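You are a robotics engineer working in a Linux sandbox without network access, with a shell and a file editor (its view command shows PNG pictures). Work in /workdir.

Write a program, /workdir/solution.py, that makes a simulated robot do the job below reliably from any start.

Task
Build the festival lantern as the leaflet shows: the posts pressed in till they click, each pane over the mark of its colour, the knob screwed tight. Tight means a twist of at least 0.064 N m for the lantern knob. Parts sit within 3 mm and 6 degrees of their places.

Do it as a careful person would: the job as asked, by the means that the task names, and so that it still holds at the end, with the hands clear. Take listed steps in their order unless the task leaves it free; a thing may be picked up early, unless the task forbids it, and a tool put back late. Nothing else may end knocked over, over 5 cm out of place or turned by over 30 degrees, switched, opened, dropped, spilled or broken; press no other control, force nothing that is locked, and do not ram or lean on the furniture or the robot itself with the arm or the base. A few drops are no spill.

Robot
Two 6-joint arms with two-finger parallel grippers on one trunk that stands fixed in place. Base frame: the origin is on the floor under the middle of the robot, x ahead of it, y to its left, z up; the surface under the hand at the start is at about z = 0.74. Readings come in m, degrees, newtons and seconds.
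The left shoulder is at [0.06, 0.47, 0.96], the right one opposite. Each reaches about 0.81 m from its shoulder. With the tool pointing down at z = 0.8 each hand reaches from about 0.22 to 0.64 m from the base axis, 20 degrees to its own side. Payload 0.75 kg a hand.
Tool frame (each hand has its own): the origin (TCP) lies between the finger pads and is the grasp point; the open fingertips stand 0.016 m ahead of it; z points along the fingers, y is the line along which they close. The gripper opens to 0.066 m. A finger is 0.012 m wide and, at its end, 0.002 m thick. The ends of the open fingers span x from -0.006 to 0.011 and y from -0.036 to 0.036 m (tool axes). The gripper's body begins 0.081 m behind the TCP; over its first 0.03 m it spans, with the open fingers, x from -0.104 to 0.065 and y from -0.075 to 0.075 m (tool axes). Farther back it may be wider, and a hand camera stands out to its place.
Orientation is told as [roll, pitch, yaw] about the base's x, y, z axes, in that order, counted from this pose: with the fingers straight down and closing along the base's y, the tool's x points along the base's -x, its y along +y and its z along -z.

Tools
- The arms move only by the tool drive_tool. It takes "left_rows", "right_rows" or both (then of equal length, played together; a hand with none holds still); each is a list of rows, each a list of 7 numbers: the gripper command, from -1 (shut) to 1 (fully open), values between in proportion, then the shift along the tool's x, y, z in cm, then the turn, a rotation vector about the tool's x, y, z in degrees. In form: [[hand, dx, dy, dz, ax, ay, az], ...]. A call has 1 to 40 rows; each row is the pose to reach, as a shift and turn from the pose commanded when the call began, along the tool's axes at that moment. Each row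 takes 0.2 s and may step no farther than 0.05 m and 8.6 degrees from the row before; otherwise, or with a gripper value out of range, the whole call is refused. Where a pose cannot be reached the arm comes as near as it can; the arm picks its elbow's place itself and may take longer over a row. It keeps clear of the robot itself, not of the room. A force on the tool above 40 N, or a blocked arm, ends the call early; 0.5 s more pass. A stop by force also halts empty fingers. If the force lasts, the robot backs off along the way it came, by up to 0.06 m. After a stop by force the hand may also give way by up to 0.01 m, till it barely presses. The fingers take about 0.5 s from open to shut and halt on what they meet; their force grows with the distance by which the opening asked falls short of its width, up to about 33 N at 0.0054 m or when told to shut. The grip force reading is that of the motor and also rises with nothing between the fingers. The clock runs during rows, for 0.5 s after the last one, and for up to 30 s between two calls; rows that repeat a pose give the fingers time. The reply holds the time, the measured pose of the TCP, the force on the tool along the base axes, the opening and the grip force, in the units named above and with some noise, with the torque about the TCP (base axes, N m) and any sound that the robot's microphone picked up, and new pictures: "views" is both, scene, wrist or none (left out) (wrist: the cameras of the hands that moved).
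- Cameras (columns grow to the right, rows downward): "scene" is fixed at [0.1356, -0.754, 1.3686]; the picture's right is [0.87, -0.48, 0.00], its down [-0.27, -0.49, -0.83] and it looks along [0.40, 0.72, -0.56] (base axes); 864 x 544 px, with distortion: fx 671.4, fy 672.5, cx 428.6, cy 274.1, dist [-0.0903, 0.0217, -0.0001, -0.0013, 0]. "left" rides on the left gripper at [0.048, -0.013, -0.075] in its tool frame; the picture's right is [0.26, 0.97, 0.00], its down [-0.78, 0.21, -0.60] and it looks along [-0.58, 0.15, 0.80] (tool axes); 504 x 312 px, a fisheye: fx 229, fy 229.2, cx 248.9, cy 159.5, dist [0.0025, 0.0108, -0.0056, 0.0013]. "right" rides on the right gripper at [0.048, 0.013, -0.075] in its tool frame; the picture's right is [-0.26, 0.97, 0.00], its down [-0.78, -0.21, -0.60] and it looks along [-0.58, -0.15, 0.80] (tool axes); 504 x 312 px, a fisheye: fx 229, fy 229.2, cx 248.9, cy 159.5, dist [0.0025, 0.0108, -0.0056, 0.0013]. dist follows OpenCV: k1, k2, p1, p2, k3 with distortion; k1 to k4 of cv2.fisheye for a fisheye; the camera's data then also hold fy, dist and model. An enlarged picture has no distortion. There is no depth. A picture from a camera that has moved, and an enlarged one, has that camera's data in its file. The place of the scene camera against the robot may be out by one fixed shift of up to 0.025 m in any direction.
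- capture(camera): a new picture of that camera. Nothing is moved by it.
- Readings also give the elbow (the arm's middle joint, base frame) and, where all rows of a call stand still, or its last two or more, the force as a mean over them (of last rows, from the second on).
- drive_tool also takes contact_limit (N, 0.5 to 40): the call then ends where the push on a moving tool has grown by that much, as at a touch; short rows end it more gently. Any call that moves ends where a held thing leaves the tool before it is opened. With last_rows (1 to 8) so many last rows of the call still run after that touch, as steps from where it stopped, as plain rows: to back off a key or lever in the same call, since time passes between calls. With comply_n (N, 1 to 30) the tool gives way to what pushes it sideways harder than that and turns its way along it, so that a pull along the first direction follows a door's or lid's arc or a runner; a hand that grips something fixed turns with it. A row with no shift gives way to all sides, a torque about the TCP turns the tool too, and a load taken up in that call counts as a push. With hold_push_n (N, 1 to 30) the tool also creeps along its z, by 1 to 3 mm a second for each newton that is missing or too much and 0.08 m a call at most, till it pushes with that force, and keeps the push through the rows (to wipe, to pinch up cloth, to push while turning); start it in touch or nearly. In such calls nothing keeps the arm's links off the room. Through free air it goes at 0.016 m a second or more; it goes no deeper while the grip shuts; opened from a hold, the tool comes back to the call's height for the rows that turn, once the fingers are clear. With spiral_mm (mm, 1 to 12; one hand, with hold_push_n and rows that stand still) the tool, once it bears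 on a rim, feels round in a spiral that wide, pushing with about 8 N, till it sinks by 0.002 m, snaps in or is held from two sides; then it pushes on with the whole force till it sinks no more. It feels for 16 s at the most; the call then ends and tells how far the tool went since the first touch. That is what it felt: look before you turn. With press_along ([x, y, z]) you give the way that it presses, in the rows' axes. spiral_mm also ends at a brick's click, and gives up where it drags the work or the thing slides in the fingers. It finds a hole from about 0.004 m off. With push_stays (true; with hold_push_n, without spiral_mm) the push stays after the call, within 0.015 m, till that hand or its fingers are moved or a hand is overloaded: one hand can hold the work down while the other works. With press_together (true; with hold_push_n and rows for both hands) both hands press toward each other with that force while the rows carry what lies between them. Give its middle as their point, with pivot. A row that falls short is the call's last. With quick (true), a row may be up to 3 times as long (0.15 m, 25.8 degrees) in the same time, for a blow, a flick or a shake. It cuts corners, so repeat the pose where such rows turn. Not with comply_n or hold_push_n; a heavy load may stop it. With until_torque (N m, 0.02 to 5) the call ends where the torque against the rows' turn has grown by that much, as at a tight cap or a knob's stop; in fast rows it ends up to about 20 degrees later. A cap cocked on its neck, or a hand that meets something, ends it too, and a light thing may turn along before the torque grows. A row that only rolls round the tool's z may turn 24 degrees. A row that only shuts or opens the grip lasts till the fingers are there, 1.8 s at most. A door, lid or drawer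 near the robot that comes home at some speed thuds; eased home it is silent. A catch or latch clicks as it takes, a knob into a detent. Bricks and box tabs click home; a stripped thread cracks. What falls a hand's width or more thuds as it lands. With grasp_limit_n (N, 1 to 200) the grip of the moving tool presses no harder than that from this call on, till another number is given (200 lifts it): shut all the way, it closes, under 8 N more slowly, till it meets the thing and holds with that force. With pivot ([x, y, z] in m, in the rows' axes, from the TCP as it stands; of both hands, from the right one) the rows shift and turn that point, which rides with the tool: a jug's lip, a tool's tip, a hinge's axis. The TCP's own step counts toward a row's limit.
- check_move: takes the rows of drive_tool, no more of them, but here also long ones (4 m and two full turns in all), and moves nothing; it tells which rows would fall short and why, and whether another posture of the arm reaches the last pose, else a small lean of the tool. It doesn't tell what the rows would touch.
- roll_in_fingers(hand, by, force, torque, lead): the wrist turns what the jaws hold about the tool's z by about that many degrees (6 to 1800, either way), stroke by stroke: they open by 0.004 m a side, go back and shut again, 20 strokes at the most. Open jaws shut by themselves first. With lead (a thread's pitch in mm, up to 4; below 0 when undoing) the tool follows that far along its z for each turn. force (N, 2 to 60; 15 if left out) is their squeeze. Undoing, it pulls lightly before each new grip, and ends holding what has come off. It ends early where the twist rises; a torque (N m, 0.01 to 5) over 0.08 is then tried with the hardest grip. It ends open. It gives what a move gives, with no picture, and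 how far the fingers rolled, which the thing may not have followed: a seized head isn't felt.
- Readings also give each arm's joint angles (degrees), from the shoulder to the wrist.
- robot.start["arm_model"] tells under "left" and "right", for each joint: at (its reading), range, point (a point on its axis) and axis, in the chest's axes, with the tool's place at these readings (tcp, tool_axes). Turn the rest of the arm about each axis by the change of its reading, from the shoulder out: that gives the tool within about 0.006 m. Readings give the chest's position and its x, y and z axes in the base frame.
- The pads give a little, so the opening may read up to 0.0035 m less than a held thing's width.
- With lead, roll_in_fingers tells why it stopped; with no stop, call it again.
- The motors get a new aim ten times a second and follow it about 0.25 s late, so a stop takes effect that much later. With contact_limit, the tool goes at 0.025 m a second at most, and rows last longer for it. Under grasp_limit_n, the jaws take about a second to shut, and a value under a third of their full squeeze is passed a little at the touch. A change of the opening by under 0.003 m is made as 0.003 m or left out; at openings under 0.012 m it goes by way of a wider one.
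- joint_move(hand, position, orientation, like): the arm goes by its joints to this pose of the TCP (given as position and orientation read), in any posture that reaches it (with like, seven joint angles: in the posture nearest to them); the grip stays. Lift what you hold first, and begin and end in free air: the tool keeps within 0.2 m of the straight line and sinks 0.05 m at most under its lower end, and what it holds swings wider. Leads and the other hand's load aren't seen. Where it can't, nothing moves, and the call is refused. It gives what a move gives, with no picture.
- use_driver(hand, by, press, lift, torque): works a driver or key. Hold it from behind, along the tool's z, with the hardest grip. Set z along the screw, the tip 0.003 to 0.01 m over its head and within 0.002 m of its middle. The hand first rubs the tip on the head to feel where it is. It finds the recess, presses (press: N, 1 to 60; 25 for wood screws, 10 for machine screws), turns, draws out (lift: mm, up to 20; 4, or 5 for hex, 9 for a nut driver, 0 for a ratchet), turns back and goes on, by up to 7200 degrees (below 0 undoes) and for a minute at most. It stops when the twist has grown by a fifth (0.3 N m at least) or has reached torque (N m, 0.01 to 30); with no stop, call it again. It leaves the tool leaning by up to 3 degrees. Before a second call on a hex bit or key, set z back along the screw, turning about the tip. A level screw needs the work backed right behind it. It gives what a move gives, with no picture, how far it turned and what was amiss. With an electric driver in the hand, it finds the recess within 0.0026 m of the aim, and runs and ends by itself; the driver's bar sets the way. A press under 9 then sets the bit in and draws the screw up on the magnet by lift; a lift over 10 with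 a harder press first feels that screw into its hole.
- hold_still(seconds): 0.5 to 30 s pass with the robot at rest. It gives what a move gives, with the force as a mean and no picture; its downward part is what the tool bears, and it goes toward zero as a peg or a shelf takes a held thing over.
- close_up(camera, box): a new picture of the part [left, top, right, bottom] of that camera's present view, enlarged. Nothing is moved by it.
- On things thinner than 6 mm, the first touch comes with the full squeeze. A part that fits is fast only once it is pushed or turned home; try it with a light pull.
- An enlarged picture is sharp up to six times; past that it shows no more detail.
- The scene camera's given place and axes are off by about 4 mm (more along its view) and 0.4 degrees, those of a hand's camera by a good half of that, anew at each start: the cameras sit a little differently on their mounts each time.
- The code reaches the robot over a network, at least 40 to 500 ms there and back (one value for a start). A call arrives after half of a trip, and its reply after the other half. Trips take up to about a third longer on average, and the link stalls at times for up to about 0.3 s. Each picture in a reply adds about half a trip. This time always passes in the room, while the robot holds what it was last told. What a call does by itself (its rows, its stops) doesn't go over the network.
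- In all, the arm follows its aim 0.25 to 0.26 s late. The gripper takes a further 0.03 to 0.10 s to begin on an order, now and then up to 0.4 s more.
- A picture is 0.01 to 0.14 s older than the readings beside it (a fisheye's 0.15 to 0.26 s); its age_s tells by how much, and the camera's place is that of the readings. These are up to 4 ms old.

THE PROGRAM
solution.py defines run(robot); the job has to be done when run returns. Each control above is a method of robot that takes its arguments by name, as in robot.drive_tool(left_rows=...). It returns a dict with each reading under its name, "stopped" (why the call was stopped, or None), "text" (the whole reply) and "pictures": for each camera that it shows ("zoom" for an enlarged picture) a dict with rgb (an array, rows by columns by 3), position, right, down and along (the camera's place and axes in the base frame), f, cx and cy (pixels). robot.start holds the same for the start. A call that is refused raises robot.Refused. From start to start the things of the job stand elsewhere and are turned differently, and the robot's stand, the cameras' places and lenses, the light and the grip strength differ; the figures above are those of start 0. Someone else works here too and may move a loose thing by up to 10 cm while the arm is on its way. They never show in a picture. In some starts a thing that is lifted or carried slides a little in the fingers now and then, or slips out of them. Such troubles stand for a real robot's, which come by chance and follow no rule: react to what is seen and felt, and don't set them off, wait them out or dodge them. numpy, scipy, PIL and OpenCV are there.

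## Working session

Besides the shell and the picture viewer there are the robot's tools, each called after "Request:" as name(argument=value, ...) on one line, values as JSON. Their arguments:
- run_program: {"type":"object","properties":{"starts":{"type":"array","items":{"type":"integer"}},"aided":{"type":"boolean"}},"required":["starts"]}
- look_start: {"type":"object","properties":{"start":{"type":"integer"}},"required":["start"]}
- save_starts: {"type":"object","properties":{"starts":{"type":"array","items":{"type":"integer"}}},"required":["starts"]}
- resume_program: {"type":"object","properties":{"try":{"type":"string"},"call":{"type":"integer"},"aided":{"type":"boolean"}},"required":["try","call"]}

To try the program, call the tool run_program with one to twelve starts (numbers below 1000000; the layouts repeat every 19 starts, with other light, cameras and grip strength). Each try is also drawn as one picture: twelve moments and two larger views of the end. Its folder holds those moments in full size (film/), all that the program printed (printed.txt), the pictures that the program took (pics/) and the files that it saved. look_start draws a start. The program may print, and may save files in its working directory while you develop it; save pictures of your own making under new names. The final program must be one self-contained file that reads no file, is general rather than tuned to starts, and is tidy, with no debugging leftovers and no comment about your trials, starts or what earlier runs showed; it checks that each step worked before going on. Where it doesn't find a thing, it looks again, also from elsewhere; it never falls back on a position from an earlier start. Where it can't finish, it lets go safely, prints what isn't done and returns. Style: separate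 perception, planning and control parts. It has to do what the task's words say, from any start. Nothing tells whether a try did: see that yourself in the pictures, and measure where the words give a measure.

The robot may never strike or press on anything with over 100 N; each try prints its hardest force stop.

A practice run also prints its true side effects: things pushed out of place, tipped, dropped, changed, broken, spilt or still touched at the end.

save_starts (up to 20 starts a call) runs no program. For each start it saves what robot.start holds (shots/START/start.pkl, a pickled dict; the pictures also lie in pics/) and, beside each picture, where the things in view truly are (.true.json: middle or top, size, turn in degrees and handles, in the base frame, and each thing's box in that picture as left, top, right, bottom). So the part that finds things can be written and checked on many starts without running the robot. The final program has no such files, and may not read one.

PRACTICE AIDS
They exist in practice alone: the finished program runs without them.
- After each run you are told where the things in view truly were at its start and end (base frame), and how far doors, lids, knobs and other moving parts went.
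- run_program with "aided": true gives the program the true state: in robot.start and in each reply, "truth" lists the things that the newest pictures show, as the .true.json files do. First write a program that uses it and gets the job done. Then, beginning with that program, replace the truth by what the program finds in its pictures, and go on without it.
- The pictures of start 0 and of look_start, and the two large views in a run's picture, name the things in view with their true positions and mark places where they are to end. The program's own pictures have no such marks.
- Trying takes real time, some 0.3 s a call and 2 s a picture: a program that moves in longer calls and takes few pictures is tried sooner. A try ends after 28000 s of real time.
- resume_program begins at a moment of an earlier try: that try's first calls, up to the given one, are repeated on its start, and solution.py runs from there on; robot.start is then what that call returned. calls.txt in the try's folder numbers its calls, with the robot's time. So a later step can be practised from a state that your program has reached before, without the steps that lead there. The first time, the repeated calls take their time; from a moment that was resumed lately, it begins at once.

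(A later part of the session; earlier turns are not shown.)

```bash
cd /workdir && cat dev/src/e_world.py
```

```text
NOWHERE = shift(5, 0, 0)


class Thing:
    """A shape at a pose. It rides with its holder: another thing, an arm or nothing."""

    def __init__(self, kind, pose, holder=None):
        self.kind, self.shape, self.local, self.holder = kind, SHAPES[kind], pose, holder
        self.colour, self.handling = None, HANDLING.get(kind)
        self.slot, self.home = pose, None      # its first place on its holder, and where it was last picked up
        self.failed_grips = []                 # the lines along which the fingers have closed on it in vain

    @property
    def pose(self):
        return self.local if self.holder is None else self.holder.pose @ self.local

    @property
    def position(self):
        return self.pose[:3, 3]

    @property
    def guise(self):
        """The name of the shape by which a camera places the thing."""
        return "held pane" if self.kind == "pane" and not isinstance(self.holder, Thing) else self.kind

    def put(self, pose, holder=None):
        self.holder, self.local = holder, pose if holder is None else inv(holder.pose) @ pose


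class World:
    """All things whose places are known."""

    def __init__(self):
        self.things = [Thing("robot", np.eye(4))]
        self.floor = TABLE + 0.145       # the hands stay above all that may stand there, till it has been seen

    def add(self, kind, pose, holder=None):
        self.things.append(Thing(kind, pose, holder))
        return self.things[-1]

    def on(self, holder, kind=None):
        return [thing for thing in self.things if thing.holder is holder and kind in (None, thing.kind)]

    def on_tray(self, pose, height):
        """A pose on the table or, if it lies in the tray, that pose raised to a height over the tray's floor."""
        tray = self.on(None, "tray")[0].pose
        place = apply(inv(tray), pose[:3, 3])[:2]
        if np.any(np.abs(place) > TRAY_INSIDE):
            return pose
        return frame(pose[:3, :3], (*pose[:2, 3], apply(tray, (*place, TRAY_FLOOR + height))[2]))

    def family(self, thing):
        return [thing, *self.on(thing)]

    def landmarks(self, thing):
        """The parts on a thing that help to place it.

        The bare marks tell more than the first few posts, and the ring more than what lies in its shadow.
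        """
        parts = [part for part in self.on(thing) if part.kind not in ROUND_KINDS]
        return self.on(thing, "ring") or (parts if thing.kind == "rack" or len(parts) >= 6 else [])

    def group(self, thing):
        return Group([(SHAPES[thing.guise], np.eye(4))] + [(part.shape, part.local) for part in self.landmarks(thing)])

    def scenery(self, without=()):
        return [(thing.shape, thing.pose) for thing in self.things if thing not in without]


class Clearance:
    """Tells how far a hand and its load stay from the table and from the things not ignored."""

    def __init__(self, world, openings, load=None, ignore=()):
        """The fingers may move between the openings. load is a shape with its pose in the tool's frame."""
        self.cloud = np.vstack([apply(pose, shape.cloud) for shape, pose in world.scenery(ignore)])
        parts = [(Solid(np.vstack([solid.corners + (0, side * opening / 2, 0) for opening in np.ravel(openings)])), np.eye(4))
                 for finger, side in zip(FINGERS, (1, -1)) for solid in finger.solids]
        parts += [(solid, np.eye(4)) for solid in HAND.solids]
        if load:
            parts.append((load[0].hull, load[1]))
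        self.planes = [solid.planes @ inv(pose) for solid, pose in parts]
        corners = [apply(pose, solid.corners) for solid, pose in parts]
        self.bounds = [(c.min(0) - 0.03, c.max(0) + 0.03) for c in corners]
        self.corners, self.floor = np.vstack(corners), world.floor

    def __call__(self, tool):
        corners = apply(tool, self.corners)
        room = min(corners[:, 2].min() - self.floor, 0.03)
        near = self.cloud[self.cloud[:, 2] > corners[:, 2].min() - 0.03]
        local = apply(inv(tool), near[norm(near - tool[:3, 3], axis=1) < 0.3])
        for planes, (low, high) in zip(self.planes, self.bounds):
            points = local[np.all((local > low) & (local < high), axis=1)]
            if len(points):
                room = min(room, (points @ planes[:, :3].T + planes[:, 3]).max(1).min())
        return room


ROUTE_MARGIN = 0.018


def plan_route(chain, clearance, q, goal):
    """Joint angles along a way between two postures that keeps clear of everything, or None."""
    ends = [chain.pose(q), chain.pose(goal)]
    rooms = [clearance(end) for end in ends]

    def free_leg(a, b):
        path = chain.swing(a, b)
        for before, after in zip([a] + path, path):
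            for pose in (chain.pose((before + after) / 2), chain.pose(after)):
                need = min(room - 2 * MM + 0.25 * norm(pose[:3, 3] - end[:3, 3]) for end, room in zip(ends, rooms))
                if clearance(pose) < min(need, ROUTE_MARGIN):
                    return None
        return path

    def through(vias):
        stops, path = [q, *vias, goal], []
        for a, b in zip(stops, stops[1:]):
            leg = None if b is None else free_leg(a, b)
            if leg is None:
                return None
            path += leg + leg[-1:]
        return path

    def raised(seed, z):
        pose = chain.pose(seed)
        pose[2, 3] = max(pose[2, 3], z)
        inward = unit((chain.shoulder - pose[:3, 3]) * [1, 1, 0])
        options = (chain.joints(frame(position=inward * back) @ pose, seed) for back in np.arange(0, 0.13, 0.01))
        return next((option for option in options if option is not None), None)

    def proposals():
        yield []
        for z in np.arange(min(end[2, 3] for end in ends) + 0.03, 1.13, 0.025):
            yield [raised(end, z) for end, pose in zip((q, goal), ends) if pose[2, 3] < z]
        random = np.random.default_rng(0)
        for _ in range(150):
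            seeds = [q + (goal - q) * share for share in np.sort(random.random(random.integers(1, 3)))]
            yield [chain.joints(frame(position=random.normal((0, 0, 0.05), 0.06)) @ chain.pose(seed), seed)
                   for seed in seeds]

    return next((path for path in map(through, proposals()) if path), None)


def view_posture(chain, target, distance, roll=0.0, tilt=0.0, lean=0.0, off=22 * DEG):
    """Joint angles at which the camera sees a point from a distance, so far off the tool's axis, or None."""
    rotation = tool_rotation(bearing(target - chain.shoulder) + roll, tilt, lean)
    sight = chain.mount[:3, 3] * [1, 0, 1] + distance * np.array([-np.sin(off), 0, np.cos(off)])
    return chain.joints(frame(rotation, target - rotation @ sight))


def free_view(chain, clearance, target, distance, *angles):
    """Like view_posture, but from farther off where the hand would otherwise come near to something."""
    for more in np.arange(0, 0.2, 0.025):
        q = view_posture(chain, target, distance + more, *angles)
        if q is not None and clearance(chain.pose(q)) > 0.025:
            return q
    return None


def grips_at(point, yaws, tilts, spot=PAD):
    """Poses of the tool, in a thing's frame, with a spot of the tool at a point. Takes millimetres and degrees."""
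    return [frame(tool_rotation(yaw * DEG, tilt * DEG), np.array(point) * MM) @ shift(*-spot)
            for tilt in tilts for yaw in yaws]


def turned(poses, angles):
    return [upright((0, 0, 0), angle * DEG) @ pose for angle in angles for pose in poses]


class Handling:
    """How one kind of part is taken and put in. Lengths are given in millimetres.

    width is what the fingers close on and opening how far they open for it; angles are the turns that
    leave the part as it was; foot is its lowest point and depth how far that goes into the seat;
    lift frees it from where it stood, and watch is the height from which the seat shows past it.
    """

    def __init__(self, grips, width, opening, angles=(), depth=0, lift=0, watch=0, foot=0, spare_grips=()):
        self.grips, self.spare_grips, self.angles = grips, spare_grips, angles
        self.width, self.opening, self.depth, self.lift, self.watch = np.array([width, opening, depth, lift, watch]) * MM
        self.foot = UP * foot * MM


ROUND, SIXFOLD, TWOFOLD = range(0, 360, 20), range(0, 360, 60), (0, 180)
HANDLING = {
    "candle": Handling(grips_at((0, 0, 31), ROUND, (15, 25, 35)), 38, 62, ROUND, 6, 25, 25),
    "post": Handling(grips_at((0, 0, 82), range(30, 390, 60), (0, 12, 22, 32)), 17, 38, SIXFOLD, 13, 32, 15, foot=-13),
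    "pane": Handling(turned([grip for tilt in (0, 12, -12, 24, -24) for grip in grips_at((tilt / 3, 0, 92), [0], [tilt])],
                            TWOFOLD), 3, 24, TWOFOLD, 106, 30, 20),
    "ring": Handling(turned(grips_at((0, 54.8, 7), TWOFOLD, (0, 12, -12)), SIXFOLD), 29, 52, SIXFOLD, 10, 25, 20),
    "dome": Handling(grips_at((0, 0, 48), ROUND, (0, 12, 24, 34)), 23, 48, ROUND, 6, 25, 25),
    "knob": Handling(turned(grips_at((-PAD[0] / MM, 0, 9.5), [0], [0]), ROUND), 24, 44, ROUND, 5, 25, 42,
                     spare_grips=grips_at((0, 0, 15.5), ROUND, [0])),
    "base": Handling(turned(grips_at((0, 48.1, -2), TWOFOLD, (0, 15, -15)), SIXFOLD), 57, 66),
}
RIGHTING_LIFT = 40 * MM
PIN_GRIPS = grips_at((0, 0, POST_BODY / MM - 1), range(30, 390, 60), (0, 12, 22), FINGERTIP)


def lantern_grips(parts):
    """The grips by which the lantern, with these parts on it, is best drawn over the table, and their handling."""
    panes, posts, candles, rings, domes = ([part.local for part in parts if part.kind == kind]
                                           for kind in ("pane", "post", "candle", "ring", "dome"))
    for kind, tops in (("dome", domes), ("ring", rings)):
        if tops:
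            return [tops[0] @ grip for grip in HANDLING[kind].grips], HANDLING[kind]
    if panes:
        return [pane @ grip for pane in panes for grip in grips_at((0, 0, 92), TWOFOLD, [0])], HANDLING["pane"]
    if posts:
        return [upright(post[:3, 3], bearing(post[:3, 3])) @ grip
                for post in posts for grip in grips_at((0, 0, 99), (90, 270), [0])], HANDLING["post"]
    if candles:
        return grips_at((0, 0, 14), ROUND, (0, 15)), HANDLING["candle"]
    return HANDLING["base"].grips, HANDLING["base"]


def pinched(thing, grip):
    """A part's pose in the tool's frame once the fingers have centred it. A pane also lies flat between them."""
    pose = shift(y=-apply(thing.local @ grip, PAD)[1]) @ thing.local
    flatten = turn(np.cross((pose @ grip)[:3, 1], (0, 1, 0))) if thing.kind == "pane" else np.eye(3)
    return frame(flatten, PAD - flatten @ PAD) @ pose


def rise_over(thing, grip):
    """How far above a grip the fingertips are clear of the thing."""
    return apply(thing.pose, thing.shape.corners)[:, 2].max() - apply(thing.pose @ grip, PAD)[2] + 0.02


def strain(q):
    """How awkward a posture is: near 0 for an easy one."""
    if q is None:
        return np.inf
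    degrees = q / DEG
    return (max(52 - degrees[2], 0) / 14) ** 2 + (max(40 - degrees[4], 0) / 18) ** 2 + (degrees[3] / 45) ** 2 + (degrees[5] / 130) ** 2


def calibration_postures(chain, clearance, base, count):
    """Postures that show the base and differ as much as they can; the plainest one comes first."""
    pool = []
    for angles in itertools.product((0, 40, -40, 80, -80), (10, -12, 28), (0, 25, -25)):
        q = free_view(chain, clearance, base[:3, 3], 0.25, *np.array(angles) * DEG)
        eye = None if q is None else (chain.pose(q) @ chain.mount)[:3, 3]
        if strain(q) < 2.5 and ROBOT_PLATE.hides(eye, apply(base, BASE.corners), 0.01).mean() < 0.2:
            pool.append(q)
    chosen = pool[:1]
    while len(chosen) < min(count, len(pool)):
        chosen.append(max(pool, key=lambda q: min(norm((q - other) * [1, 1, 1, 1.5, 1, 0.7]) for other in chosen)))
    return chosen[:1] + sorted(chosen[1:], key=lambda q: q[5])


def strain_over(chain, pose, rise):
    """The strain of going straight up and down between a pose and a height above it."""
    low = chain.joints(pose)
    return np.inf if low is None else max(strain(low), strain(chain.joints(shift(z=rise) @ pose, low)))


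def slant(grip, scale):
    return ((np.pi - tilt_of(grip)) / scale) ** 2


def crowding(room):
    return np.inf if room < 1.5 * MM else (max(9 * MM - room, 0) / (5 * MM)) ** 2


def choose_seat(chain, clearance, handling, seat, held):
    """The easiest of the ways in which a part held like this fits its seat: the cost and the part's pose."""
    best = (np.inf, None)
    for angle in handling.angles:
        pose = seat @ upright((0, 0, 0), angle * DEG)
        cost = strain_over(chain, pose @ inv(held), handling.depth + handling.watch)
        if cost < best[0]:
            best = min(best, (cost + crowding(clearance(pose @ inv(held))), pose), key=lambda option: option[0])
    return best


def choose_grip(chain, world, thing, seat):
    """The grip by which a part is most easily taken and put in its seat, or None."""
    handling = thing.handling
    clearance = Clearance(world, (handling.width, handling.opening), ignore=[thing])

    def first_cost(grip):
        pose = thing.pose @ grip
        shunned = sum(3 * (pose[:3, 1] @ axis) ** 8 for axis in thing.failed_grips)
        return strain_over(chain, pose, max(rise_over(thing, grip), handling.lift)) + slant(grip, 35 * DEG) + shunned

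    best = (np.inf, None)
    for grips in (handling.grips, handling.spare_grips):
        for cost, grip in sorted(((first_cost(grip), grip) for grip in grips), key=lambda option: option[0]):
            if cost < best[0]:
                cost += crowding(clearance(thing.pose @ grip))
            if cost < best[0]:
                cost += choose_seat(chain, clearance, handling, seat, inv(grip))[0]
            if cost < best[0]:
                best = (cost, grip)
        if best[1] is not None:
            break
    return best[1]


def choose_righting(chain, world, thing):
    """How a toppled part is best set on its foot: the grip and the tool's pose for letting go, or None twice."""
    clearance = Clearance(world, (thing.handling.width, thing.handling.opening), ignore=[thing])
    waist = apply(thing.pose, UP * WAISTS[thing.kind])
    ground = shift(*waist[:2], apply(thing.pose, thing.shape.corners)[:, 2].min() + 2 * MM)

    def effort(tool):
        cost = strain_over(chain, tool, RIGHTING_LIFT)
        return cost + crowding(clearance(tool)) if cost < np.inf else cost

    best = (np.inf, None, None)
    for sense, first in itertools.product((1, -1), (45, 35, 20, 0, -20)):
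        rotation = tool_rotation(bearing(-sense * thing.pose[:3, 2]), sense * first * DEG)
        grip = inv(thing.pose) @ frame(rotation, waist) @ shift(*-PAD)
        first_cost = effort(thing.pose @ grip)
        for second, yaw in itertools.product((45, 35, 20), ROUND):
            rotation = tool_rotation(yaw * DEG, -sense * second * DEG) @ grip[:3, :3].T
            pose = ground @ resting_pose(thing.kind, rotation)
            cost = first_cost + (tilt_of(pose) / (12 * DEG)) ** 2
            if cost < best[0]:
                best = min(best, (cost + effort(pose @ grip), grip, pose @ grip), key=lambda option: option[0])
    return best[1:]


def choose_touch(chain, clearance, thing, grips):
    """The easiest of these grips on a thing that stays where it is: the cost and the grip."""
    options = [(strain_over(chain, thing.pose @ grip, rise_over(thing, grip)) + slant(grip, 7 * DEG), grip)
               for grip in grips]
    return min(((cost + crowding(clearance(thing.pose @ grip)), grip) for cost, grip in options if cost < np.inf),
               key=lambda option: option[0], default=(np.inf, None))


def haul_poses(start, move, angle):
    count = int(max(norm(move) / (6 * MM), abs(angle) / (4 * DEG))) + 2
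    return [upright(start[:3, 3] + move * share, yaw_of(start) + angle * share) for share in np.linspace(0, 1, count)]


def choose_haul(chain, clearance, grips, poses):
    """The easiest grip by which the lantern can be drawn through these poses: the cost and the grip."""
    best = (np.inf, None)
    for grip in grips:
        cost, q = strain_over(chain, poses[0] @ grip, 0.04) + slant(grip, 20 * DEG), None
        worst = strain_over(chain, poses[-1] @ grip, 0.04)
        for pose in poses[::3]:
            if cost + worst < best[0]:
                q = chain.joints(pose @ grip, q)
                worst = max(worst, strain(q) + crowding(clearance(pose @ grip)))
        if cost + worst < best[0]:
            best = (cost + worst, grip)
    return best


def choose_work_place(room, base, left, right):
    """A place for the lantern that both arms reach well, and to which the base can slide over bare table."""
    def away(chain):
        return norm((GRID - chain.shoulder)[..., :2], axis=2)

    cost = (2 * np.maximum(away(right) - 0.525, 0) + np.maximum(away(left) - 0.55, 0) + np.maximum(0.29 - GRID[..., 0], 0)
            + 3 * np.maximum(0.094 - room, 0) + 0.02 * norm(GRID - base, axis=2))
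    start = np.array(np.unravel_index(norm(GRID - base, axis=2).argmin(), cost.shape))
    least = min(room[tuple(start)], 0.084)
    for cell in zip(*np.unravel_index(np.argsort(cost, axis=None), cost.shape)):
        if room[tuple(np.linspace(start, cell, 30).round().astype(int).T)].min() >= least:
            return GRID[cell]


def choose_facing(chain, place):
    """The way that the middle one of three bays is to face. Far out, the hand only reaches bays that stand obliquely."""
    way = (chain.shoulder - place)[:2]
    return bearing(way) + (30 * DEG if norm(way) > 0.575 else 0)
```

```bash
cd /workdir && cat dev/src/f_arm.py
```

```text
# ======================================================================================
# Control
# ======================================================================================

STIFFNESS = np.array([250.0, 320.0, 180.0, 60.0, 135.0, 60.0])     # N m for each radian
PLAY = np.array([0.12, 0.7, 0.4, 0.25, 0.3, 0.2]) * DEG            # how far friction lets a joint trail
WAIST, SHOULDER, ELBOW, WRIST, ROLL = 0, 1, 2, 4, 5
ROLL_END = 165 * DEG


class Arm:
    """Drives one arm in joint space, making up for the sag and the friction of its joints."""

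    def __init__(self, robot, side):
        self.robot, self.side = robot, side
        self.chain = Chain(robot.start, side)
        self.lens = Lens(robot.start["pictures"][side])
        sag = np.array([0.0, 1.1, 0.45, 0.0, 0.0, 0.0]) * DEG
        self.lag = np.array([sag - PLAY, sag + PLAY])     # angle less command, when turning up and down
        self.wrist_lag = -0.15 * DEG                      # the same after the wrist has taken a run-up
        self.roll_sense = np.sign(self.chain.axes[ROLL] @ self.chain.tool[:3, 2])
        self.grip, self.clicks = 1.0, 0
        self.absorb(robot.start)
        self.cast_off()

    def absorb(self, reply):
        """Takes over the readings of a reply."""
        def reading(name):
            return np.array(reply[f"{self.side}_{name}"], float)

        rotation = Rotation.from_euler("xyz", reading("orientation"), degrees=True).as_matrix() @ FINGERS_DOWN
        self.measured = frame(rotation, reading("position"))
        self.q = self.chain.sharpen(reading("joint angles")[JOINTS] * DEG, self.measured, 0.03 * DEG)
        self.opening, self.thrust = float(reading("gripper_width")), reading("force")[2]
        self.clicks += any(sound in str(reply.get("heard")) for sound in ("snap", "click"))
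        self.reply = reply

    @property
    def pose(self):
        return self.chain.pose(self.q)

    def anchor(self):
        """Makes a short joint move, after which the commanded pose is known exactly."""
        like = self.reply[f"{self.side}_joint angles"]
        for step in [(0, 0, 0.015), (0, 0, 0), (0.02, 0, 0), (0, 0, -0.01), (0.02, 0, -0.01)]:
            target = shift(*step) @ self.measured
            angles = Rotation.from_matrix(target[:3, :3] @ FINGERS_DOWN).as_euler("xyz", degrees=True)
            try:
                self.absorb(self.robot.joint_move(hand=self.side, position=target[:3, 3].tolist(),
                                                  orientation=angles.tolist(), like=like))
            except self.robot.Refused:
                continue
            aim = self.chain.read_joints(target, self.q)
            if aim is not None:
                self.aim, self.anchored = aim, True
                return
        self.cast_off()

    def cast_off(self):
        """Guesses the commands, at the start and after a stop."""
        self.aim, self.anchored = self.q - self.lag.mean(0), False

    def play(self, rows, aim, **options):
        """Sends rows that end at these commanded joint angles. Returns why the arm was stopped, or None."""
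        reply = self.robot.drive_tool(**{f"{self.side}_rows": [[self.grip, *map(float, row)] for row in rows]}, **options)
        self.absorb(reply)
        self.aim = aim
        stopped = reply["stopped"] or next((text for name, text in reply.items() if "out of reach" in name), None)
        if stopped:
            self.cast_off()
        return stopped

    def drive(self, aims):
        """Goes through commanded joint angles, one row for each or more."""
        steps, last = [], self.aim
        for aim in aims:
            move = gap(self.chain.read_pose(last), self.chain.read_pose(aim))
            count = int(np.ceil(max(norm(move[:3]) / 0.045, norm(move[3:]) / (7.8 * DEG), 1)))
            steps += [last + (aim - last) * (i + 1) / count for i in range(count)]
            last = aim
        while steps:
            origin = inv(self.chain.read_pose(self.aim))
            moves = (untwist(origin @ self.chain.read_pose(aim)) for aim in steps[:40])
            rows = [np.r_[move[:3] * 100, move[3:] / DEG]
                    for move in itertools.takewhile(lambda move: norm(move[3:]) < 165 * DEG, moves)]
            stopped = self.play(rows, steps[len(rows) - 1])
            if stopped:
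                raise Upset(stopped)
            steps = steps[len(rows):]

    def roll(self, angle, step, **options):
        """Turns the last joint alone to an angle. Returns why the arm was stopped, or None."""
        turns = np.linspace(0, angle - self.aim[ROLL], int(abs(angle - self.aim[ROLL]) / step) + 2)[1:]
        rows = [(0, 0, 0, 0, 0, self.roll_sense * part / DEG) for part in turns]
        return self.play(rows, np.r_[self.aim[:ROLL], angle], **options)

    def travel(self, path):
        """Goes briskly along a path of joint angles, to within a few millimetres."""
        self.drive([q - self.lag.mean(0) for q in path])

    def creep(self, path, free=True):
        """Goes slowly along a path, each command leading its joint by the lag that was last seen.

        free tells that nothing is touched on the way, so that the lag can be learnt from it.
        """
        aims, aim, turned, sense = [], self.aim, self.q, np.zeros(6)
        for q in path:
            moving = np.abs(q - turned) > 0.03 * DEG
            sense, turned = np.where(moving, np.sign(q - turned), sense), np.where(moving, q, turned)
            aim = np.select([sense > 0, sense < 0], q - self.lag, aim)
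            aims.append(aim)
        self.drive(aims + aims[-1:])
        if free and self.anchored:
            miss = np.clip(self.q - path[-1], -0.5 * DEG, 0.5 * DEG)
            self.lag += miss * np.array([sense > 0, sense < 0]) * np.where(miss * sense < 0, 0.8, 0.5)

    def slide(self, target, step=5 * MM, **options):
        """Creeps straight to a pose."""
        path = self.chain.line(self.q, target, step)
        if path is None:
            raise Upset(f"the {self.side} hand cannot reach on")
        self.creep(path, **options)

    def rise(self, height, step=8 * MM, **options):
        """Goes straight up or, where that is out of reach, up and back toward the shoulder."""
        inward = unit((self.chain.shoulder - self.pose[:3, 3]) * [1, 1, 0])
        targets = [frame(position=(UP + inward * back) * height) @ self.pose for back in (0, 0.15, 0.3, 0.5, 0.8)]
        self.slide(next((one for one in targets if self.chain.line(self.q, one, step)), targets[0]), step, **options)

    def drag(self, poses):
        """Draws a load through these poses as far as they can be reached, and makes up for what the arm trails."""
        path = [self.q]
        for pose in poses:
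            q = self.chain.joints(pose, path[-1])
            if q is None:
                break
            path.append(q)
        self.creep(path, free=False)
        self.drive([self.aim + (path[-1] - self.q) * share for share in (0.3, 0.6, 0.9, 0.9)])

    def eased_aim(self):
        """Commands at which the joints rest in the middle of their play."""
        return self.aim + np.clip(self.q - self.lag.mean(0) - self.aim, -PLAY, PLAY)

    def steps_to(self, tip, goal):
        """The turns of waist, shoulder and wrist that bring the tip, a point of the tool, to a goal."""
        joints, q = [WAIST, SHOULDER, WRIST], self.q.copy()
        for _ in range(2):
            point = apply(self.chain.pose(q), tip)
            q[joints] += np.linalg.solve(self.chain.jacobian(q, point)[:3, joints], goal - point)
        return q - self.q

    def settle(self, tip, goal, tolerance=0.6 * MM, tries=10):
        """Sets waist and wrist so that the shoulder alone would take the tip to the goal. Returns the miss.

        The other joints rest, since they move in jerks. The wrist does so too, unless it takes a run-up.
        """
        aim = self.eased_aim()
        for attempt in range(tries + 1):
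            steps = self.steps_to(tip, goal)
            misses = np.abs(steps) * norm(self.chain.jacobian(self.q, apply(self.pose, tip))[:2], axis=0)
            miss = np.hypot(misses[WAIST], misses[WRIST])
            if miss < tolerance * (1 + 0.08 * attempt) or attempt == tries:
                return miss
            wanted, aims = self.q + steps, []
            waist, wrist = misses[[WAIST, WRIST]] > 0.6 * tolerance
            sense = int(steps[WAIST] < 0)
            if waist:
                aim[WAIST] = wanted[WAIST] - self.lag[sense, WAIST]
            if wrist:
                aim[WRIST] = wanted[WRIST] - self.wrist_lag
                aims = [aim - 0.9 * DEG * (np.arange(6) == WRIST)] * 2
            self.drive(aims + [aim.copy()])
            error = np.clip(self.q - wanted, -0.3 * DEG, 0.3 * DEG)
            self.lag[sense, WAIST] += 0.45 * error[WAIST] * waist
            self.wrist_lag += 0.35 * error[WRIST] * wrist

    def sink(self, tip, goal):
        """Takes the tip to the goal's height by the shoulder alone."""
        step = self.steps_to(tip, goal)[SHOULDER]
        aim = self.eased_aim()
        first, last = aim[SHOULDER], self.q[SHOULDER] + step - self.lag[int(step < 0), SHOULDER]
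        self.drive([np.where(np.arange(6) == SHOULDER, angle, aim) for angle in [*np.linspace(first, last, 6), last]])

    def dip(self, target, tip, step=2 * MM, **options):
        """Creeps a short way to a pose with the elbow at rest, since the elbow moves in jerks."""
        start, path = apply(self.pose, tip), [self.q]
        way = apply(target, tip) - start
        count = int(norm(way) / step) + 1
        for left in np.arange(count - 1, -1, -1) / count:
            path.append(self.chain.nudge(path[-1], shift(z=-way[2] * left) @ target, tip, [ELBOW]))
        self.creep(path[1:], **options)

    def bear_down(self, tip, force, start):
        """Adds to the commands at the start what makes the tip push straight down with a force."""
        aim = start - self.chain.jacobian(self.q, apply(self.pose, tip))[2] * force / STIFFNESS
        self.drive([self.aim + (aim - self.aim) * share for share in (0.25, 0.5, 0.75, 1, 1)])

    def press(self, tip, force):
        self.bear_down(tip, force, self.eased_aim())
        self.relax()

    def screw(self, force, torque, step):
        """Bears down and rolls on as far as the wrist can. Tells whether the twist reached the torque."""
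        self.bear_down(np.zeros(3), force, self.eased_aim())
        stopped = self.roll(min(ROLL_END, self.aim[ROLL] + 39 * step), step, until_torque=torque)
        if stopped and "torque" not in stopped:
            raise Upset(stopped)
        self.relax()
        return bool(stopped)

    def relax(self):
        aim = self.q - self.lag.mean(0)
        self.drive([(self.aim + aim) / 2, aim])

    def set_opening(self, opening):
        self.grip = float(np.clip(2 * opening / FULL_OPENING - 1, -1, 1))

    def move_fingers(self, opening):
        self.set_opening(opening)
        self.drive([self.aim] * 2)

    def grips(self, width):
        """Whether the fingers are shut on something of about this width."""
        return self.grip < -0.99 and max(width - 3.5 * MM, 0.25 * width) < self.opening < width + 1.3 * MM

    def fingers(self, pose=None, opening=None):
        """The two fingers as shapes with their poses."""
        pose = self.pose if pose is None else pose
        half = (self.opening if opening is None else opening) / 2
        return [(FINGERS[0], pose @ shift(y=half)), (FINGERS[1], pose @ shift(y=-half))]

    def as_picture(self, data):
        self.q = self.chain.sharpen(self.q, camera_pose(data) @ inv(self.chain.given_mount), 0.005 * DEG)
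        picture = Picture(data, self.pose @ self.chain.mount, self.fingers())
        picture.chain, picture.q = self.chain, self.q
        return picture

    def capture(self):
        return self.as_picture(self.robot.capture(camera=self.side)["pictures"][self.side])

    def close_up(self, points, border=4):
        """An enlarged picture of the part of the view in which these points lie."""
        pixels = self.lens.project(apply(inv(self.pose @ self.chain.mount), points))
        low = np.clip(pixels.min(0) - border, 0, self.lens.size - 30)
        high = np.clip(pixels.max(0) + border, low + 30, self.lens.size)
        reply = self.robot.close_up(camera=self.side, box=[int(v) for v in (*low, *high)])
        return self.as_picture(reply["pictures"]["zoom"])
```

```bash
cd /workdir && cat dev/src/g_look.py
```

```text
# ======================================================================================
# Looking
# ======================================================================================

# The places on the table at which each hand looks when it searches.
SEARCH_PLACES = {"right": [(0.33, -0.27), (0.52, -0.2), (0.5, -0.48), (0.38, -0.05), (0.3, -0.55)],
                 "left": [(0.42, 0.22), (0.38, 0.05), (0.45, 0.4)]}
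# For each kind of thing: the height of its frame over its ground, and the least score and share that count as seen.
SIGNS = {"base": (22 * MM, 0.25, 0.56), "rack": (0, 0.3, 0.55), "tray": (0, 0.25, 0.4), "candle": (0, 0.3, 0.65),
         "ring": (8 * MM, 0.4, 0.5), "dome": (0, 0.5, 0.5), "knob": (0, 0.45, 0.5), "post": (PEG, 0.5, 0.5),
         "pane": (0, 0.5, 0.76), "held pane": (0, 0.5, 0.71)}


def loose_spread(kind, shifts, turn=3.0, tilt=1.0):
    """The uncertainty of a thing that stands somewhere; the turn of a round one does not matter."""
    return spread_of(shifts, (tilt, tilt, 0.05 if kind in ROUND_KINDS else turn))


class Lookout:
    """Moves the hand cameras about, and keeps the world up to date by what they see."""

    def __init__(self, arms, world):
        self.arms, self.world = arms, world
        self.sightings, self.placing = [], 0
        self.table_pictures = []

    def clearance(self, arm):
        held = self.world.on(arm)
        load = (held[0].shape, held[0].local) if held else None
        return Clearance(self.world, max(arm.opening, (arm.grip + 1) / 2 * FULL_OPENING), load, held)

    def withdraw(self, arm, least=0.0):
        """Lifts a hand straight up till it is clear of everything, or as far as it can."""
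        clearance, target = self.clearance(arm), None
        for height in np.arange(0.01, 0.17, 0.01):
            if arm.chain.line(arm.q, shift(z=height) @ arm.pose, 0.02) is None:
                break
            target = shift(z=height) @ arm.pose
            if height >= least and clearance(target) > 0.015:
                break
        if target is not None:
            arm.slide(target, 8 * MM, free=False)

    def go(self, arm, q):
        """Takes a hand, with what it holds, to a posture by a free way."""
        if not arm.anchored:
            arm.anchor()
        path = None if q is None else plan_route(arm.chain, self.clearance(arm), arm.q, q)
        if path is None:
            raise Upset(f"the {arm.side} hand finds no free way")
        arm.travel(path)

    def view(self, arm, target, distance, roll=0, tilt=0):
        """Takes a hand to where it sees a point. Tells whether it can."""
        if not self.world.on(arm):
            arm.set_opening(FULL_OPENING)
        q = free_view(arm.chain, self.clearance(arm), target, distance, roll * DEG, tilt * DEG)
        if q is not None:
            self.go(arm, q)
        return q is not None

    def circle(self, arm, target, distance):
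        """Takes a hand round a point, and yields at each place from which it sees it."""
        for roll in (0, 55, -55):
            if any(self.view(arm, target, distance, roll * share, tilt) for share, tilt in ((1, 10), (0.6, 25))):
                yield

    def park(self, arm):
        side = 1 if arm.side == "left" else -1
        self.go(arm, arm.chain.joints(frame(tool_rotation(side * 10 * DEG), (0.36, side * 0.52, 1.04))))

    def call(self, side):
        """The arm of one side, with the other one out of its way."""
        for arm in self.arms.values():
            if arm.side != side and abs(arm.pose[1, 3]) < 0.49:
                self.park(arm)
        return self.arms[side]

    def capture(self, arm):
        """A wide picture of the table. The last ones are kept."""
        self.table_pictures = [*self.table_pictures[-24:], arm.capture()]
        return self.table_pictures[-1]

    def close_up(self, arm, thing, border=8):
        return arm.close_up(apply(thing.pose, self.world.group(thing).corners), border)

    def fit(self, picture, thing, spread, slides=()):
        others = self.world.scenery([thing, *self.world.landmarks(thing)])
        return fit_slid(picture, self.world.group(thing), thing.pose, spread, others, slides)

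    def measure(self, arm, thing, spread, picture=None, slides=()):
        """Places a thing exactly by a close-up. Tells whether it was there."""
        fit = self.fit(picture or self.close_up(arm, thing), thing, spread, slides)
        seen = fit.share > SIGNS[thing.guise][2] - 0.01 * len(self.world.on(thing, "pane")) and fit.count > 8
        if seen:
            thing.put(fit.pose, thing.holder)
        return seen

    def recognise(self, arm, wide, thing):
        """Looks for a thing in a wide picture, and makes sure of it by a close-up. Tells whether it was found."""
        height, least_score, least_share = SIGNS[thing.kind]
        before, parts, fits = thing.pose, self.world.on(thing), []
        tilt = 0.3 if thing.kind in ("base", "rack") else 1 if thing.home is None else 2.5
        for score, pose in spot([wide], pattern_with(thing.kind, height, parts), 3):
            thing.put(self.world.on_tray(pose, height) if thing.kind in LOOSE_KINDS else shift(z=height) @ pose)
            if thing.kind == "base" and len(parts) < 8 and abs(wrap(yaw_of(pose) - yaw_of(before))) > np.pi / 2:
                thing.put(thing.pose @ upright((0, 0, 0), np.pi))
            if score > least_score and wide.shows(apply(thing.pose, thing.shape.corners)).mean() > 0.6:
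                fits.append((score, self.fit(wide, thing, loose_spread(thing.kind, (3, 3, 2), tilt=tilt))))
        for _, fit in sorted(fits, key=lambda found: -found[0] - found[1].share)[:2]:
            thing.put(fit.pose)
            if fit.share > 0.7 * least_share and self.measure(arm, thing, loose_spread(thing.kind, 2, 1.5, 1.5 * tilt)):
                return True
        thing.put(before)
        return False

    def fit_resting(self, pictures, thing, place):
        """The best fit among all the ways in which a part may stand or lie at a place."""
        others, best = self.world.scenery([thing]), Fit(place)
        for rest in resting_poses(thing.kind):
            spread = spread_of((4, 4, 1.5), (2, 2, 6), inv(rest))
            fits = [fit_pose([picture], thing.shape, place @ rest, spread, others, 1) for picture in pictures]
            share = np.mean([fit.share for fit in fits])
            if share > best.share:
                best = Fit(fits[-1].pose, share, min(fit.count for fit in fits))
        return best

    def recognise_toppled(self, arm, wide, thing):
        """Like recognise, for a part that may stand or lie. It takes pictures from several sides to tell which."""
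        _, least_score, least_share = SIGNS[thing.kind]
        room = lathe([(0.035, 0), (0.035, 0.05)], 8)
        places = [self.world.on_tray(pose, 0) for score, pose in spot([wide], PATTERNS[thing.kind], 2) if score > 0.6 * least_score]
        firsts = [(place, arm.close_up(apply(place, room))) for place in places
                  if wide.shows(apply(place, room)).mean() > 0.7]
        for place, first in firsts:
            fit = self.fit_resting([first], thing, place)
            if fit.share > least_share + 0.05:
                place[:2, 3] = apply(fit.pose, UP * WAISTS[thing.kind])[:2]
                more = [arm.close_up(apply(place, room)) for _ in self.circle(arm, place[:3, 3], 0.22)]
                fit = self.fit_resting([first, *more], thing, place)
                if fit.share > least_share + 0.05 and fit.count > 15:
                    thing.put(fit.pose)
                    return True
        return False

    def search(self, arm, things, near=(), toppled=False):
        """Looks from one place after the other till all these things are found."""
        missing, recognise = list(things), self.recognise_toppled if toppled else self.recognise
        for roll, distance in ((0, 0.4), (50, 0.33), (-50, 0.33), (0, 0.27)):
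            for place in [*near, *SEARCH_PLACES[arm.side]]:
                if not self.view(arm, np.array([*place[:2], TABLE]), distance, roll):
                    continue
                wide = self.capture(arm)
                missing = [thing for thing in missing if not recognise(arm, wide, thing)]
                if not missing:
                    return
        raise Trouble("cannot find the " + " and the ".join(thing.kind for thing in missing))

    def spot_base(self, picture, base):
        """Finds the base in a picture whose own pose is only roughly known."""
        score, pose = spot([picture], PATTERNS["base"], 1)[0]
        pose = shift(z=BASE_HEIGHT) @ pose
        if abs(wrap(yaw_of(pose) - yaw_of(base.pose))) > np.pi / 2:
            pose = pose @ upright((0, 0, 0), np.pi)
        fit = fit_pose([picture], BASE, pose, spread_of((3, 3, 10), 3), [(ROBOT_PLATE, np.eye(4))])
        found = score > 0.45 and fit.share > 0.6
        if found:
            base.put(fit.pose)
        return found

    def find_base(self, arm, base):
        if self.spot_base(arm.capture(), base):
            return
        for place in [(0.38, -0.05), (0.38, -0.2), (0.42, 0.05), *SEARCH_PLACES[arm.side]]:
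            if self.view(arm, np.array([*place, TABLE]), 0.36, 0, 10) and self.spot_base(arm.capture(), base):
                return
        raise Trouble("cannot find the base")

    def count_sightings(self, arm):
        return sum(sighting[0] == arm.side for sighting in self.sightings)

    def calibrate(self, arm, base):
        """Sights the base from several sides, to learn where the arm and its camera truly are."""
        chains = {side: one.chain for side, one in self.arms.items()}
        arm.set_opening(FULL_OPENING)
        for q in calibration_postures(arm.chain, Clearance(self.world, FULL_OPENING), base.pose, 5):
            self.go(arm, q)
            before = base.pose
            spotted = self.spot_base(self.capture(arm), base)
            if norm((base.position - before[:3, 3])[:2]) > (45 if self.count_sightings(arm) < 2 else 22) * MM:
                before, self.placing = base.pose, self.placing + 1
            picture = self.close_up(arm, base)
            fit = self.fit(picture, base, spread_of(2, 1) if spotted else spread_of(4, 1.5))
            base.put(before)
            if fit.share > SIGNS["base"][2]:
                self.sightings.append((arm.side, picture.q, inv(picture.pose) @ fit.pose, self.placing))
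                base.put(calibrate(chains, self.sightings)[self.placing])

    def find_rack(self, arm, rack, near=()):
        """Finds the rack, and makes sure that its row is not taken for one that begins some places earlier or later."""
        self.search(arm, [rack], near)
        for _ in range(4):
            self.view(arm, apply(rack.pose, RACK_MIDDLE), 0.36)
            picture, pose, fits = self.close_up(arm, rack, 40), rack.pose, []
            for places in (0, -1, 1):
                rack.put(pose @ shift(x=places * RACK_PITCH))
                fits.append(self.fit(picture, rack, loose_spread("rack", 2, 1, 0.5)))
            best = max(fits, key=lambda fit: fit.share)
            rack.put(best.pose)
            if best is fits[0]:
                return

    def find_in_rack(self, arm, rack, part):
        """Looks from several sides for a part that has stayed in its place in the rack, or has fallen back there."""
        self.find_rack(arm, rack, [apply(rack.pose, RACK_MIDDLE)])
        for roll, size in ((0, 1.5), (40, 3), (-40, 3)):
            part.put(rack.pose @ part.slot, rack)
            spread = loose_spread(part.kind, size, 2 * size, size)
            if self.view(arm, part.position + UP * 0.08, 0.22, roll, 10) and self.measure(arm, part, spread):
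                return
        part.put(NOWHERE)
        raise Trouble(f"cannot find the {part.kind}")

    def read_colours(self, arm, rack):
        """Tells the panes in the rack by their colours, two of each."""
        panes = self.world.on(rack, "pane")
        for roll in (None, 0, 40, -40):
            if roll is not None and not self.view(arm, panes[2].position + UP * 0.08, 0.3, roll, 15):
                continue
            picture = arm.close_up(np.vstack([apply(pane.pose, PANE.corners) for pane in panes]))
            for pane in panes:
                pane.colour = pane_colour(picture, pane.pose, self.world.scenery([pane])) or pane.colour
            if sorted(str(pane.colour) for pane in panes) == sorted(MARK_COLOURS):
                return
        raise Trouble("cannot tell the colours of the panes")

    def overview(self):
        """The wide pictures of the table, each placed by what is now known of the arm that took it."""
        for picture in self.table_pictures:
            picture.pose = picture.chain.pose(picture.q) @ picture.chain.mount
        return self.table_pictures

    def spot_leaflet(self, leaflet):
        """Places the leaflet, so that the hands can keep off it."""
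        score, pose = spot(self.overview(), PATTERNS["leaflet"], 1)[0]
        if score > 0.3:
            leaflet.put(pose)
```

```bash
cd /workdir && sed -n 1,270p dev/src/h_job.py
```

```text
# ======================================================================================
# The job
# ======================================================================================

MOST_SETBACKS = 5              # in one step
HOVER = 5 * MM
KNOB_TORQUE = 0.11
MOST_TURN = 100 * DEG          # by which the lantern is turned in one haul
PRESS_FORCES = (7, 13, 18, 23, 27, 31)
CLICK_TRAVEL = 1 * MM          # by which a post sinks as it clicks
SLIDES = np.array([-15, -12, -9, -6, -3, 3, 6]) * MM           # how a part may have slid in the fingers
# By how many millimetres and degrees a held part may be off, at the first look and at the second.
LEEWAYS = [((1.5, 0.7, 2), (1, 2, 2)), ((4, 1, 6), (2, 6, 4))]
PANE_LEEWAYS = [((1.5, 0.4, 2), (0.3, 2, 0.5)), ((4, 0.4, 6), (0.3, 6, 0.5))]
# Where a seat is tried, one time after the other: away from the shoulder and to the side.
MISSES = np.array([(0, 0, 0), (-0.7, 0, 0), (1.3, 0, 0), (-2, 0, 0), (0, 1.5, 0), (0, -1.5, 0)]) * MM


class Job:
    """The steps of the leaflet."""

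    def __init__(self, robot):
        self.robot, self.world = robot, World()
        self.arms = {side: Arm(robot, side) for side in ("left", "right")}
        self.look = Lookout(self.arms, self.world)
        self.base, self.tray, self.rack, self.candle, self.ring, self.dome, self.knob = (
            self.world.add(kind, NOWHERE) for kind in ("base", "tray", "rack", "candle", "ring", "dome", "knob"))
        self.posts = [self.world.add("post", upright((RACK_PITCH * k, 0, 0.019), 30 * DEG), self.rack) for k in range(6)]
        self.panes = [self.world.add("pane", upright((RACK_PITCH * k, 0.12, TRAY_FLOOR), 90 * DEG), self.rack) for k in range(6)]
        self.steps = [("looking over the table", "survey"), ("drawing the base near", "fetch_base"), ("the candle", "set_candle"),
                      *[("a post", "set_post"), ("pressing a post in", "press_post")] * 6,
                      *[("a pane", "set_pane")] * 6, ("the ring", "set_ring"), ("the dome", "set_dome"), ("the knob", "set_knob"),
                      ("screwing the knob tight", "tighten_knob"), ("clearing the hands", "clear_hands")]
        self.side, self.place = "right", None          # the arm at work, and where the lantern is to stand
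        self.first_bay, self.front = None, None        # the bay that is filled first, and the one that is to face left
        self.part, self.seat = None, None              # the part that is being put in, and where
        self.last_post, self.clicks = None, 0          # the last post, and the clicks that were heard before it

    # ---- getting ready

    def survey(self):
        for arm in self.arms.values():
            arm.anchor()
        right = self.look.call("right")
        self.look.find_base(right, self.base)
        self.look.calibrate(right, self.base)
        left = self.look.call("left")
        self.look.calibrate(left, self.base)
        self.look.find_rack(left, self.rack)
        self.look.read_colours(left, self.rack)
        self.look.search(self.look.call("right"), [self.tray, self.ring, self.dome, self.candle, self.knob])
        self.look.spot_leaflet(self.world.add("leaflet", NOWHERE))
        self.world.floor = TABLE

    def fetch_base(self):
        """Slides the base to where both arms reach it, with an orange mark toward the left arm."""
        left, right = self.arms["left"].chain, self.arms["right"].chain
        if self.place is None:
            foot = self.base.position - UP * BASE_HEIGHT
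            self.place = choose_work_place(free_room(self.look.overview(), foot), foot, left, right)
        self.front = self.first_bay = min((k for k in range(6) if MARK_COLOURS[k] == "orange"), key=lambda k: abs(self.turn_to_face(k)))
        self.arrange_lantern(7 * MM, 10 * DEG)
        self.look.placing += 1
        for arm in self.arms.values():
            if self.look.count_sightings(arm) < 4:
                self.look.calibrate(self.look.call(arm.side), self.base)

    def turn_to_face(self, bay):
        """The turn of the lantern that brings a bay round to the left arm."""
        return wrap(choose_facing(self.arms["left"].chain, self.place) - yaw_of(self.base.pose) - bearing(bay_pose(bay)[:3, 3]))

    def arrange_lantern(self, most_shift, most_turn):
        """Sees to it that the lantern stands in its place, with its front toward the left arm."""
        for _ in range(6):
            move = (self.place - self.base.position) * [1, 1, 0]
            angle = self.turn_to_face(self.front) if most_turn < np.pi else 0.0
            if norm(move) < most_shift and abs(angle) < most_turn:
                return
            angles = [angle] + [-angle] * int(abs(angle) > 160 * DEG)
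            self.haul(move, np.clip(angles, -MOST_TURN, MOST_TURN))

    def haul(self, move, angles):
        """Slides the lantern over the table and turns it by one of the angles, or as much of the way as an arm can."""
        grips, handling = lantern_grips(self.world.on(self.base))
        clearance = Clearance(self.world, handling.opening, ignore=self.world.family(self.base))
        for share in (1, 0.6, 0.3):
            options = [(*choose_haul(arm.chain, clearance, grips, haul_poses(self.base.pose, move * share, angle * share)),
                        arm.side, angle) for arm in self.arms.values() if not self.world.on(arm) for angle in angles]
            cost, grip, side, angle = min(options, key=lambda option: option[0])
            if grip is not None:
                break
        else:
            raise Trouble("no hand can move the lantern")
        arm = self.call(side)
        self.grasp(arm, self.base, grip, handling.opening, 0.04)
        if arm.grips(handling.width):
            arm.drag([pose @ grip for pose in haul_poses(self.base.pose, move * share, angle * share)[1:]])
            moved = arm.pose @ inv(grip)
            self.base.put(upright((*moved[:2, 3], self.base.position[2]), yaw_of(moved)))
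        self.release(arm, handling.opening, 0.04)
        self.find_hauled_lantern(arm, shift(*apply(grip, PAD) * [1, 1, 0]), np.sign(angle))

    def find_hauled_lantern(self, arm, pivot, sense):
        """Measures the lantern after a haul, in which it may have lagged about the place where it was held."""
        picture, hauled = self.look.close_up(arm, self.base, 16), self.base.pose
        for lag in (2, 9, 16):
            self.base.put(hauled @ pivot @ upright((0, 0, 0), -sense * lag * DEG) @ inv(pivot))
            if self.look.measure(arm, self.base, spread_of((2, 2, 1), (0.3, 0.3, 2), pivot), picture):
                return
        self.base.put(hauled)
        raise Upset("the lantern did not follow the hand")

    # ---- handling a part

    def call(self, side):
        self.side = side
        return self.look.call(side)

    def find_lantern(self, arm, spread=spread_of((2, 2, 0.7), (0.25, 0.25, 1.5))):
        """Measures the lantern from where the hand is. Returns the picture."""
        picture = self.look.close_up(arm, self.base)
        if not self.look.measure(arm, self.base, spread, picture):
            raise Upset("the lantern is not where it was")
        return picture

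    def approach(self, arm, thing, grip, opening, rise):
        """Comes down to just over a grip, looking at the thing on the way. Returns the tool's pose at the grip."""
        arm.set_opening(opening)
        self.look.go(arm, arm.chain.joints(shift(z=rise) @ thing.pose @ grip))
        shifts = (2.5, 2.5, 2.5 if thing.holder is None and thing is not self.base else 1.2)
        picture = self.look.close_up(arm, thing)
        if not self.look.measure(arm, thing, loose_spread(thing.kind, shifts, tilt=0.3 if thing is self.base else 1.5), picture):
            raise Upset(f"the {thing.kind} is not where it was")
        if thing.colour and thing.holder is self.rack:
            if pane_colour(picture, thing.pose, self.world.scenery([thing])) not in (None, thing.colour):
                raise Upset("the pane has another colour")
        target = thing.pose @ grip
        arm.slide(shift(z=rise - 8 * MM) @ target)
        arm.slide(shift(z=8 * MM) @ target, 8 * MM)
        return target

    def close_in(self, arm, target):
        arm.settle(PAD, apply(target, PAD), 1 * MM, 4)
        arm.sink(PAD, apply(target, PAD))

    def grasp(self, arm, thing, grip, opening, rise):
        self.close_in(arm, self.approach(arm, thing, grip, opening, rise))
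        arm.move_fingers(0)

    def pick_up(self, arm, thing, grip, lift):
        """Shuts the fingers on a part and lifts it."""
        arm.move_fingers(0)
        if not arm.grips(thing.handling.width):
            thing.failed_grips.append(arm.pose[:3, 1])
            self.release(arm, thing.handling.opening, rise_over(thing, grip))
            raise Upset(f"the fingers missed the {thing.kind}")
        thing.home = thing.pose
        thing.put(thing.pose, arm)
        thing.local = pinched(thing, grip)
        arm.slide(shift(z=lift) @ arm.pose, free=False)

    def release(self, arm, opening, rise):
        arm.relax()
        arm.move_fingers(opening)
        arm.rise(rise)

    def stand_up(self, arm, thing):
        """Takes a toppled part with the hand aslant one way, and lets go of it with the hand aslant the other way."""
        grip, end = choose_righting(arm.chain, self.world, thing)
        if grip is None:
            raise Upset(f"the fingers cannot get at the toppled {thing.kind}")
        arm.slide(self.approach(arm, thing, grip, thing.handling.opening, RIGHTING_LIFT))
        self.pick_up(arm, thing, grip, RIGHTING_LIFT)
        self.look.go(arm, arm.chain.joints(shift(z=RIGHTING_LIFT) @ end))
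        arm.slide(shift(z=12 * MM) @ end)
        arm.slide(end, free=False)
        thing.put(thing.pose)
        self.release(arm, thing.handling.opening, RIGHTING_LIFT)
        self.look.search(arm, [thing], [thing.position], toppled=True)

    def take(self, arm, thing, seat):
        handling = thing.handling
        for _ in range(3):
            if tilt_of(thing.pose) > 45 * DEG:
                self.stand_up(arm, thing)
        grip = choose_grip(arm.chain, self.world, thing, self.base.pose @ seat)
        if grip is None:
            raise Upset(f"the fingers cannot get at the {thing.kind}")
        inside = norm((thing.position - self.base.position)[:2]) < 0.08
        self.close_in(arm, self.approach(arm, thing, grip, handling.opening, rise_over(thing, grip)))
        self.pick_up(arm, thing, grip, handling.lift)
        if inside:
            self.look.withdraw(arm)

    def measure_held(self, arm, thing):
        """Finds out how a part lies in the fingers."""
        if not arm.grips(thing.handling.width):
            raise Upset(f"the {thing.kind} has left the fingers")
        pad = inv(thing.local) @ shift(*PAD)
        picture = self.look.close_up(arm, thing, 14)
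        for shifts, turns in PANE_LEEWAYS if thing.kind == "pane" else LEEWAYS:
            if self.look.measure(arm, thing, spread_of(shifts, turns, pad), picture, SLIDES):
                return
        raise Upset(f"the {thing.kind} is not in the fingers")

    def line_up(self, arm, thing, seat):
        """Brings a held part right over its seat. Returns the seat, turned as the part is."""
        handling = thing.handling
        clearance = Clearance(self.world, handling.opening, ignore=[thing])
        self.measure_held(arm, thing)
        pose = choose_seat(arm.chain, clearance, handling, self.base.pose @ seat, thing.local)[1]
        if pose is None:
            raise Trouble(f"the seat of the {thing.kind} is out of reach")
        seat = inv(self.base.pose) @ pose

        def tool(height):
            return shift(z=handling.depth + height) @ self.base.pose @ seat @ inv(thing.local)

        self.look.go(arm, arm.chain.joints(tool(handling.watch)))
        picture = self.find_lantern(arm)
        if thing is self.knob:
            self.look.measure(arm, self.dome, spread_of((1.2, 1.2, 0.2), (0.2, 0.2, 0.05)), picture)
            seat[:2, 3] = self.dome.local[:2, 3]
        self.measure_held(arm, thing)
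        arm.slide(tool(handling.watch - 4 * MM))
        arm.slide(tool(HOVER + 5 * MM * (thing.kind == "pane")), 3 * MM)
        return seat

    def enter(self, arm, thing, seat):
        """Leads a part's foot into the mouth of its seat. Tells whether it went in."""
        handling = thing.handling
        tip = apply(thing.local, handling.foot)
        mouth = apply(self.base.pose @ seat, handling.foot) + UP * handling.depth
        arm.settle(tip, mouth - UP * (0.3 if thing.kind == "post" else 1) * MM)
        for depth in (5, 8) if thing.kind == "post" else (3,):
            arm.sink(tip, mouth - UP * depth * MM)
            if self.height(thing, seat) < handling.depth + (-2 if thing.kind == "post" else 5) * MM:
                return True
        return False

    def height(self, thing, seat):
        foot = thing.handling.foot
        return apply(thing.pose, foot)[2] - apply(self.base.pose @ seat, foot)[2]

    def is_down(self, arm, thing, seat, most):
        """Tells whether a held part is at most so high over its seat. One that seems higher may only have slid."""
        if self.height(thing, seat) > most:
            self.measure_held(arm, thing)
        return self.height(thing, seat) <= most

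    def lower(self, arm, thing, seat):
        """Lowers a part all the way into its seat. Tells whether it got there."""
        handling = thing.handling
        tip, target = apply(thing.local, handling.foot), self.base.pose @ seat @ inv(thing.local)
        if not self.enter(arm, thing, seat):
            return False
        if thing.kind == "pane":
            arm.dip(shift(z=handling.depth - 15 * MM) @ target, tip, free=False)
            if self.height(thing, seat) > handling.depth - 7 * MM or arm.thrust > 9:
                return False
            arm.slide(shift(z=3 * MM) @ target, 4 * MM, free=False)
            return self.is_down(arm, thing, seat, 12 * MM) and self.in_grooves(arm, thing, seat)
        arm.dip(shift(z=-1 * MM) @ target, tip, free=False)
        if thing.kind == "post" and not self.is_down(arm, thing, seat, 8 * MM):
            return False
        arm.press(tip, 10 if thing.kind == "post" else 3)
        return self.is_down(arm, thing, seat, 3 * MM)

    def in_grooves(self, arm, pane, seat):
```

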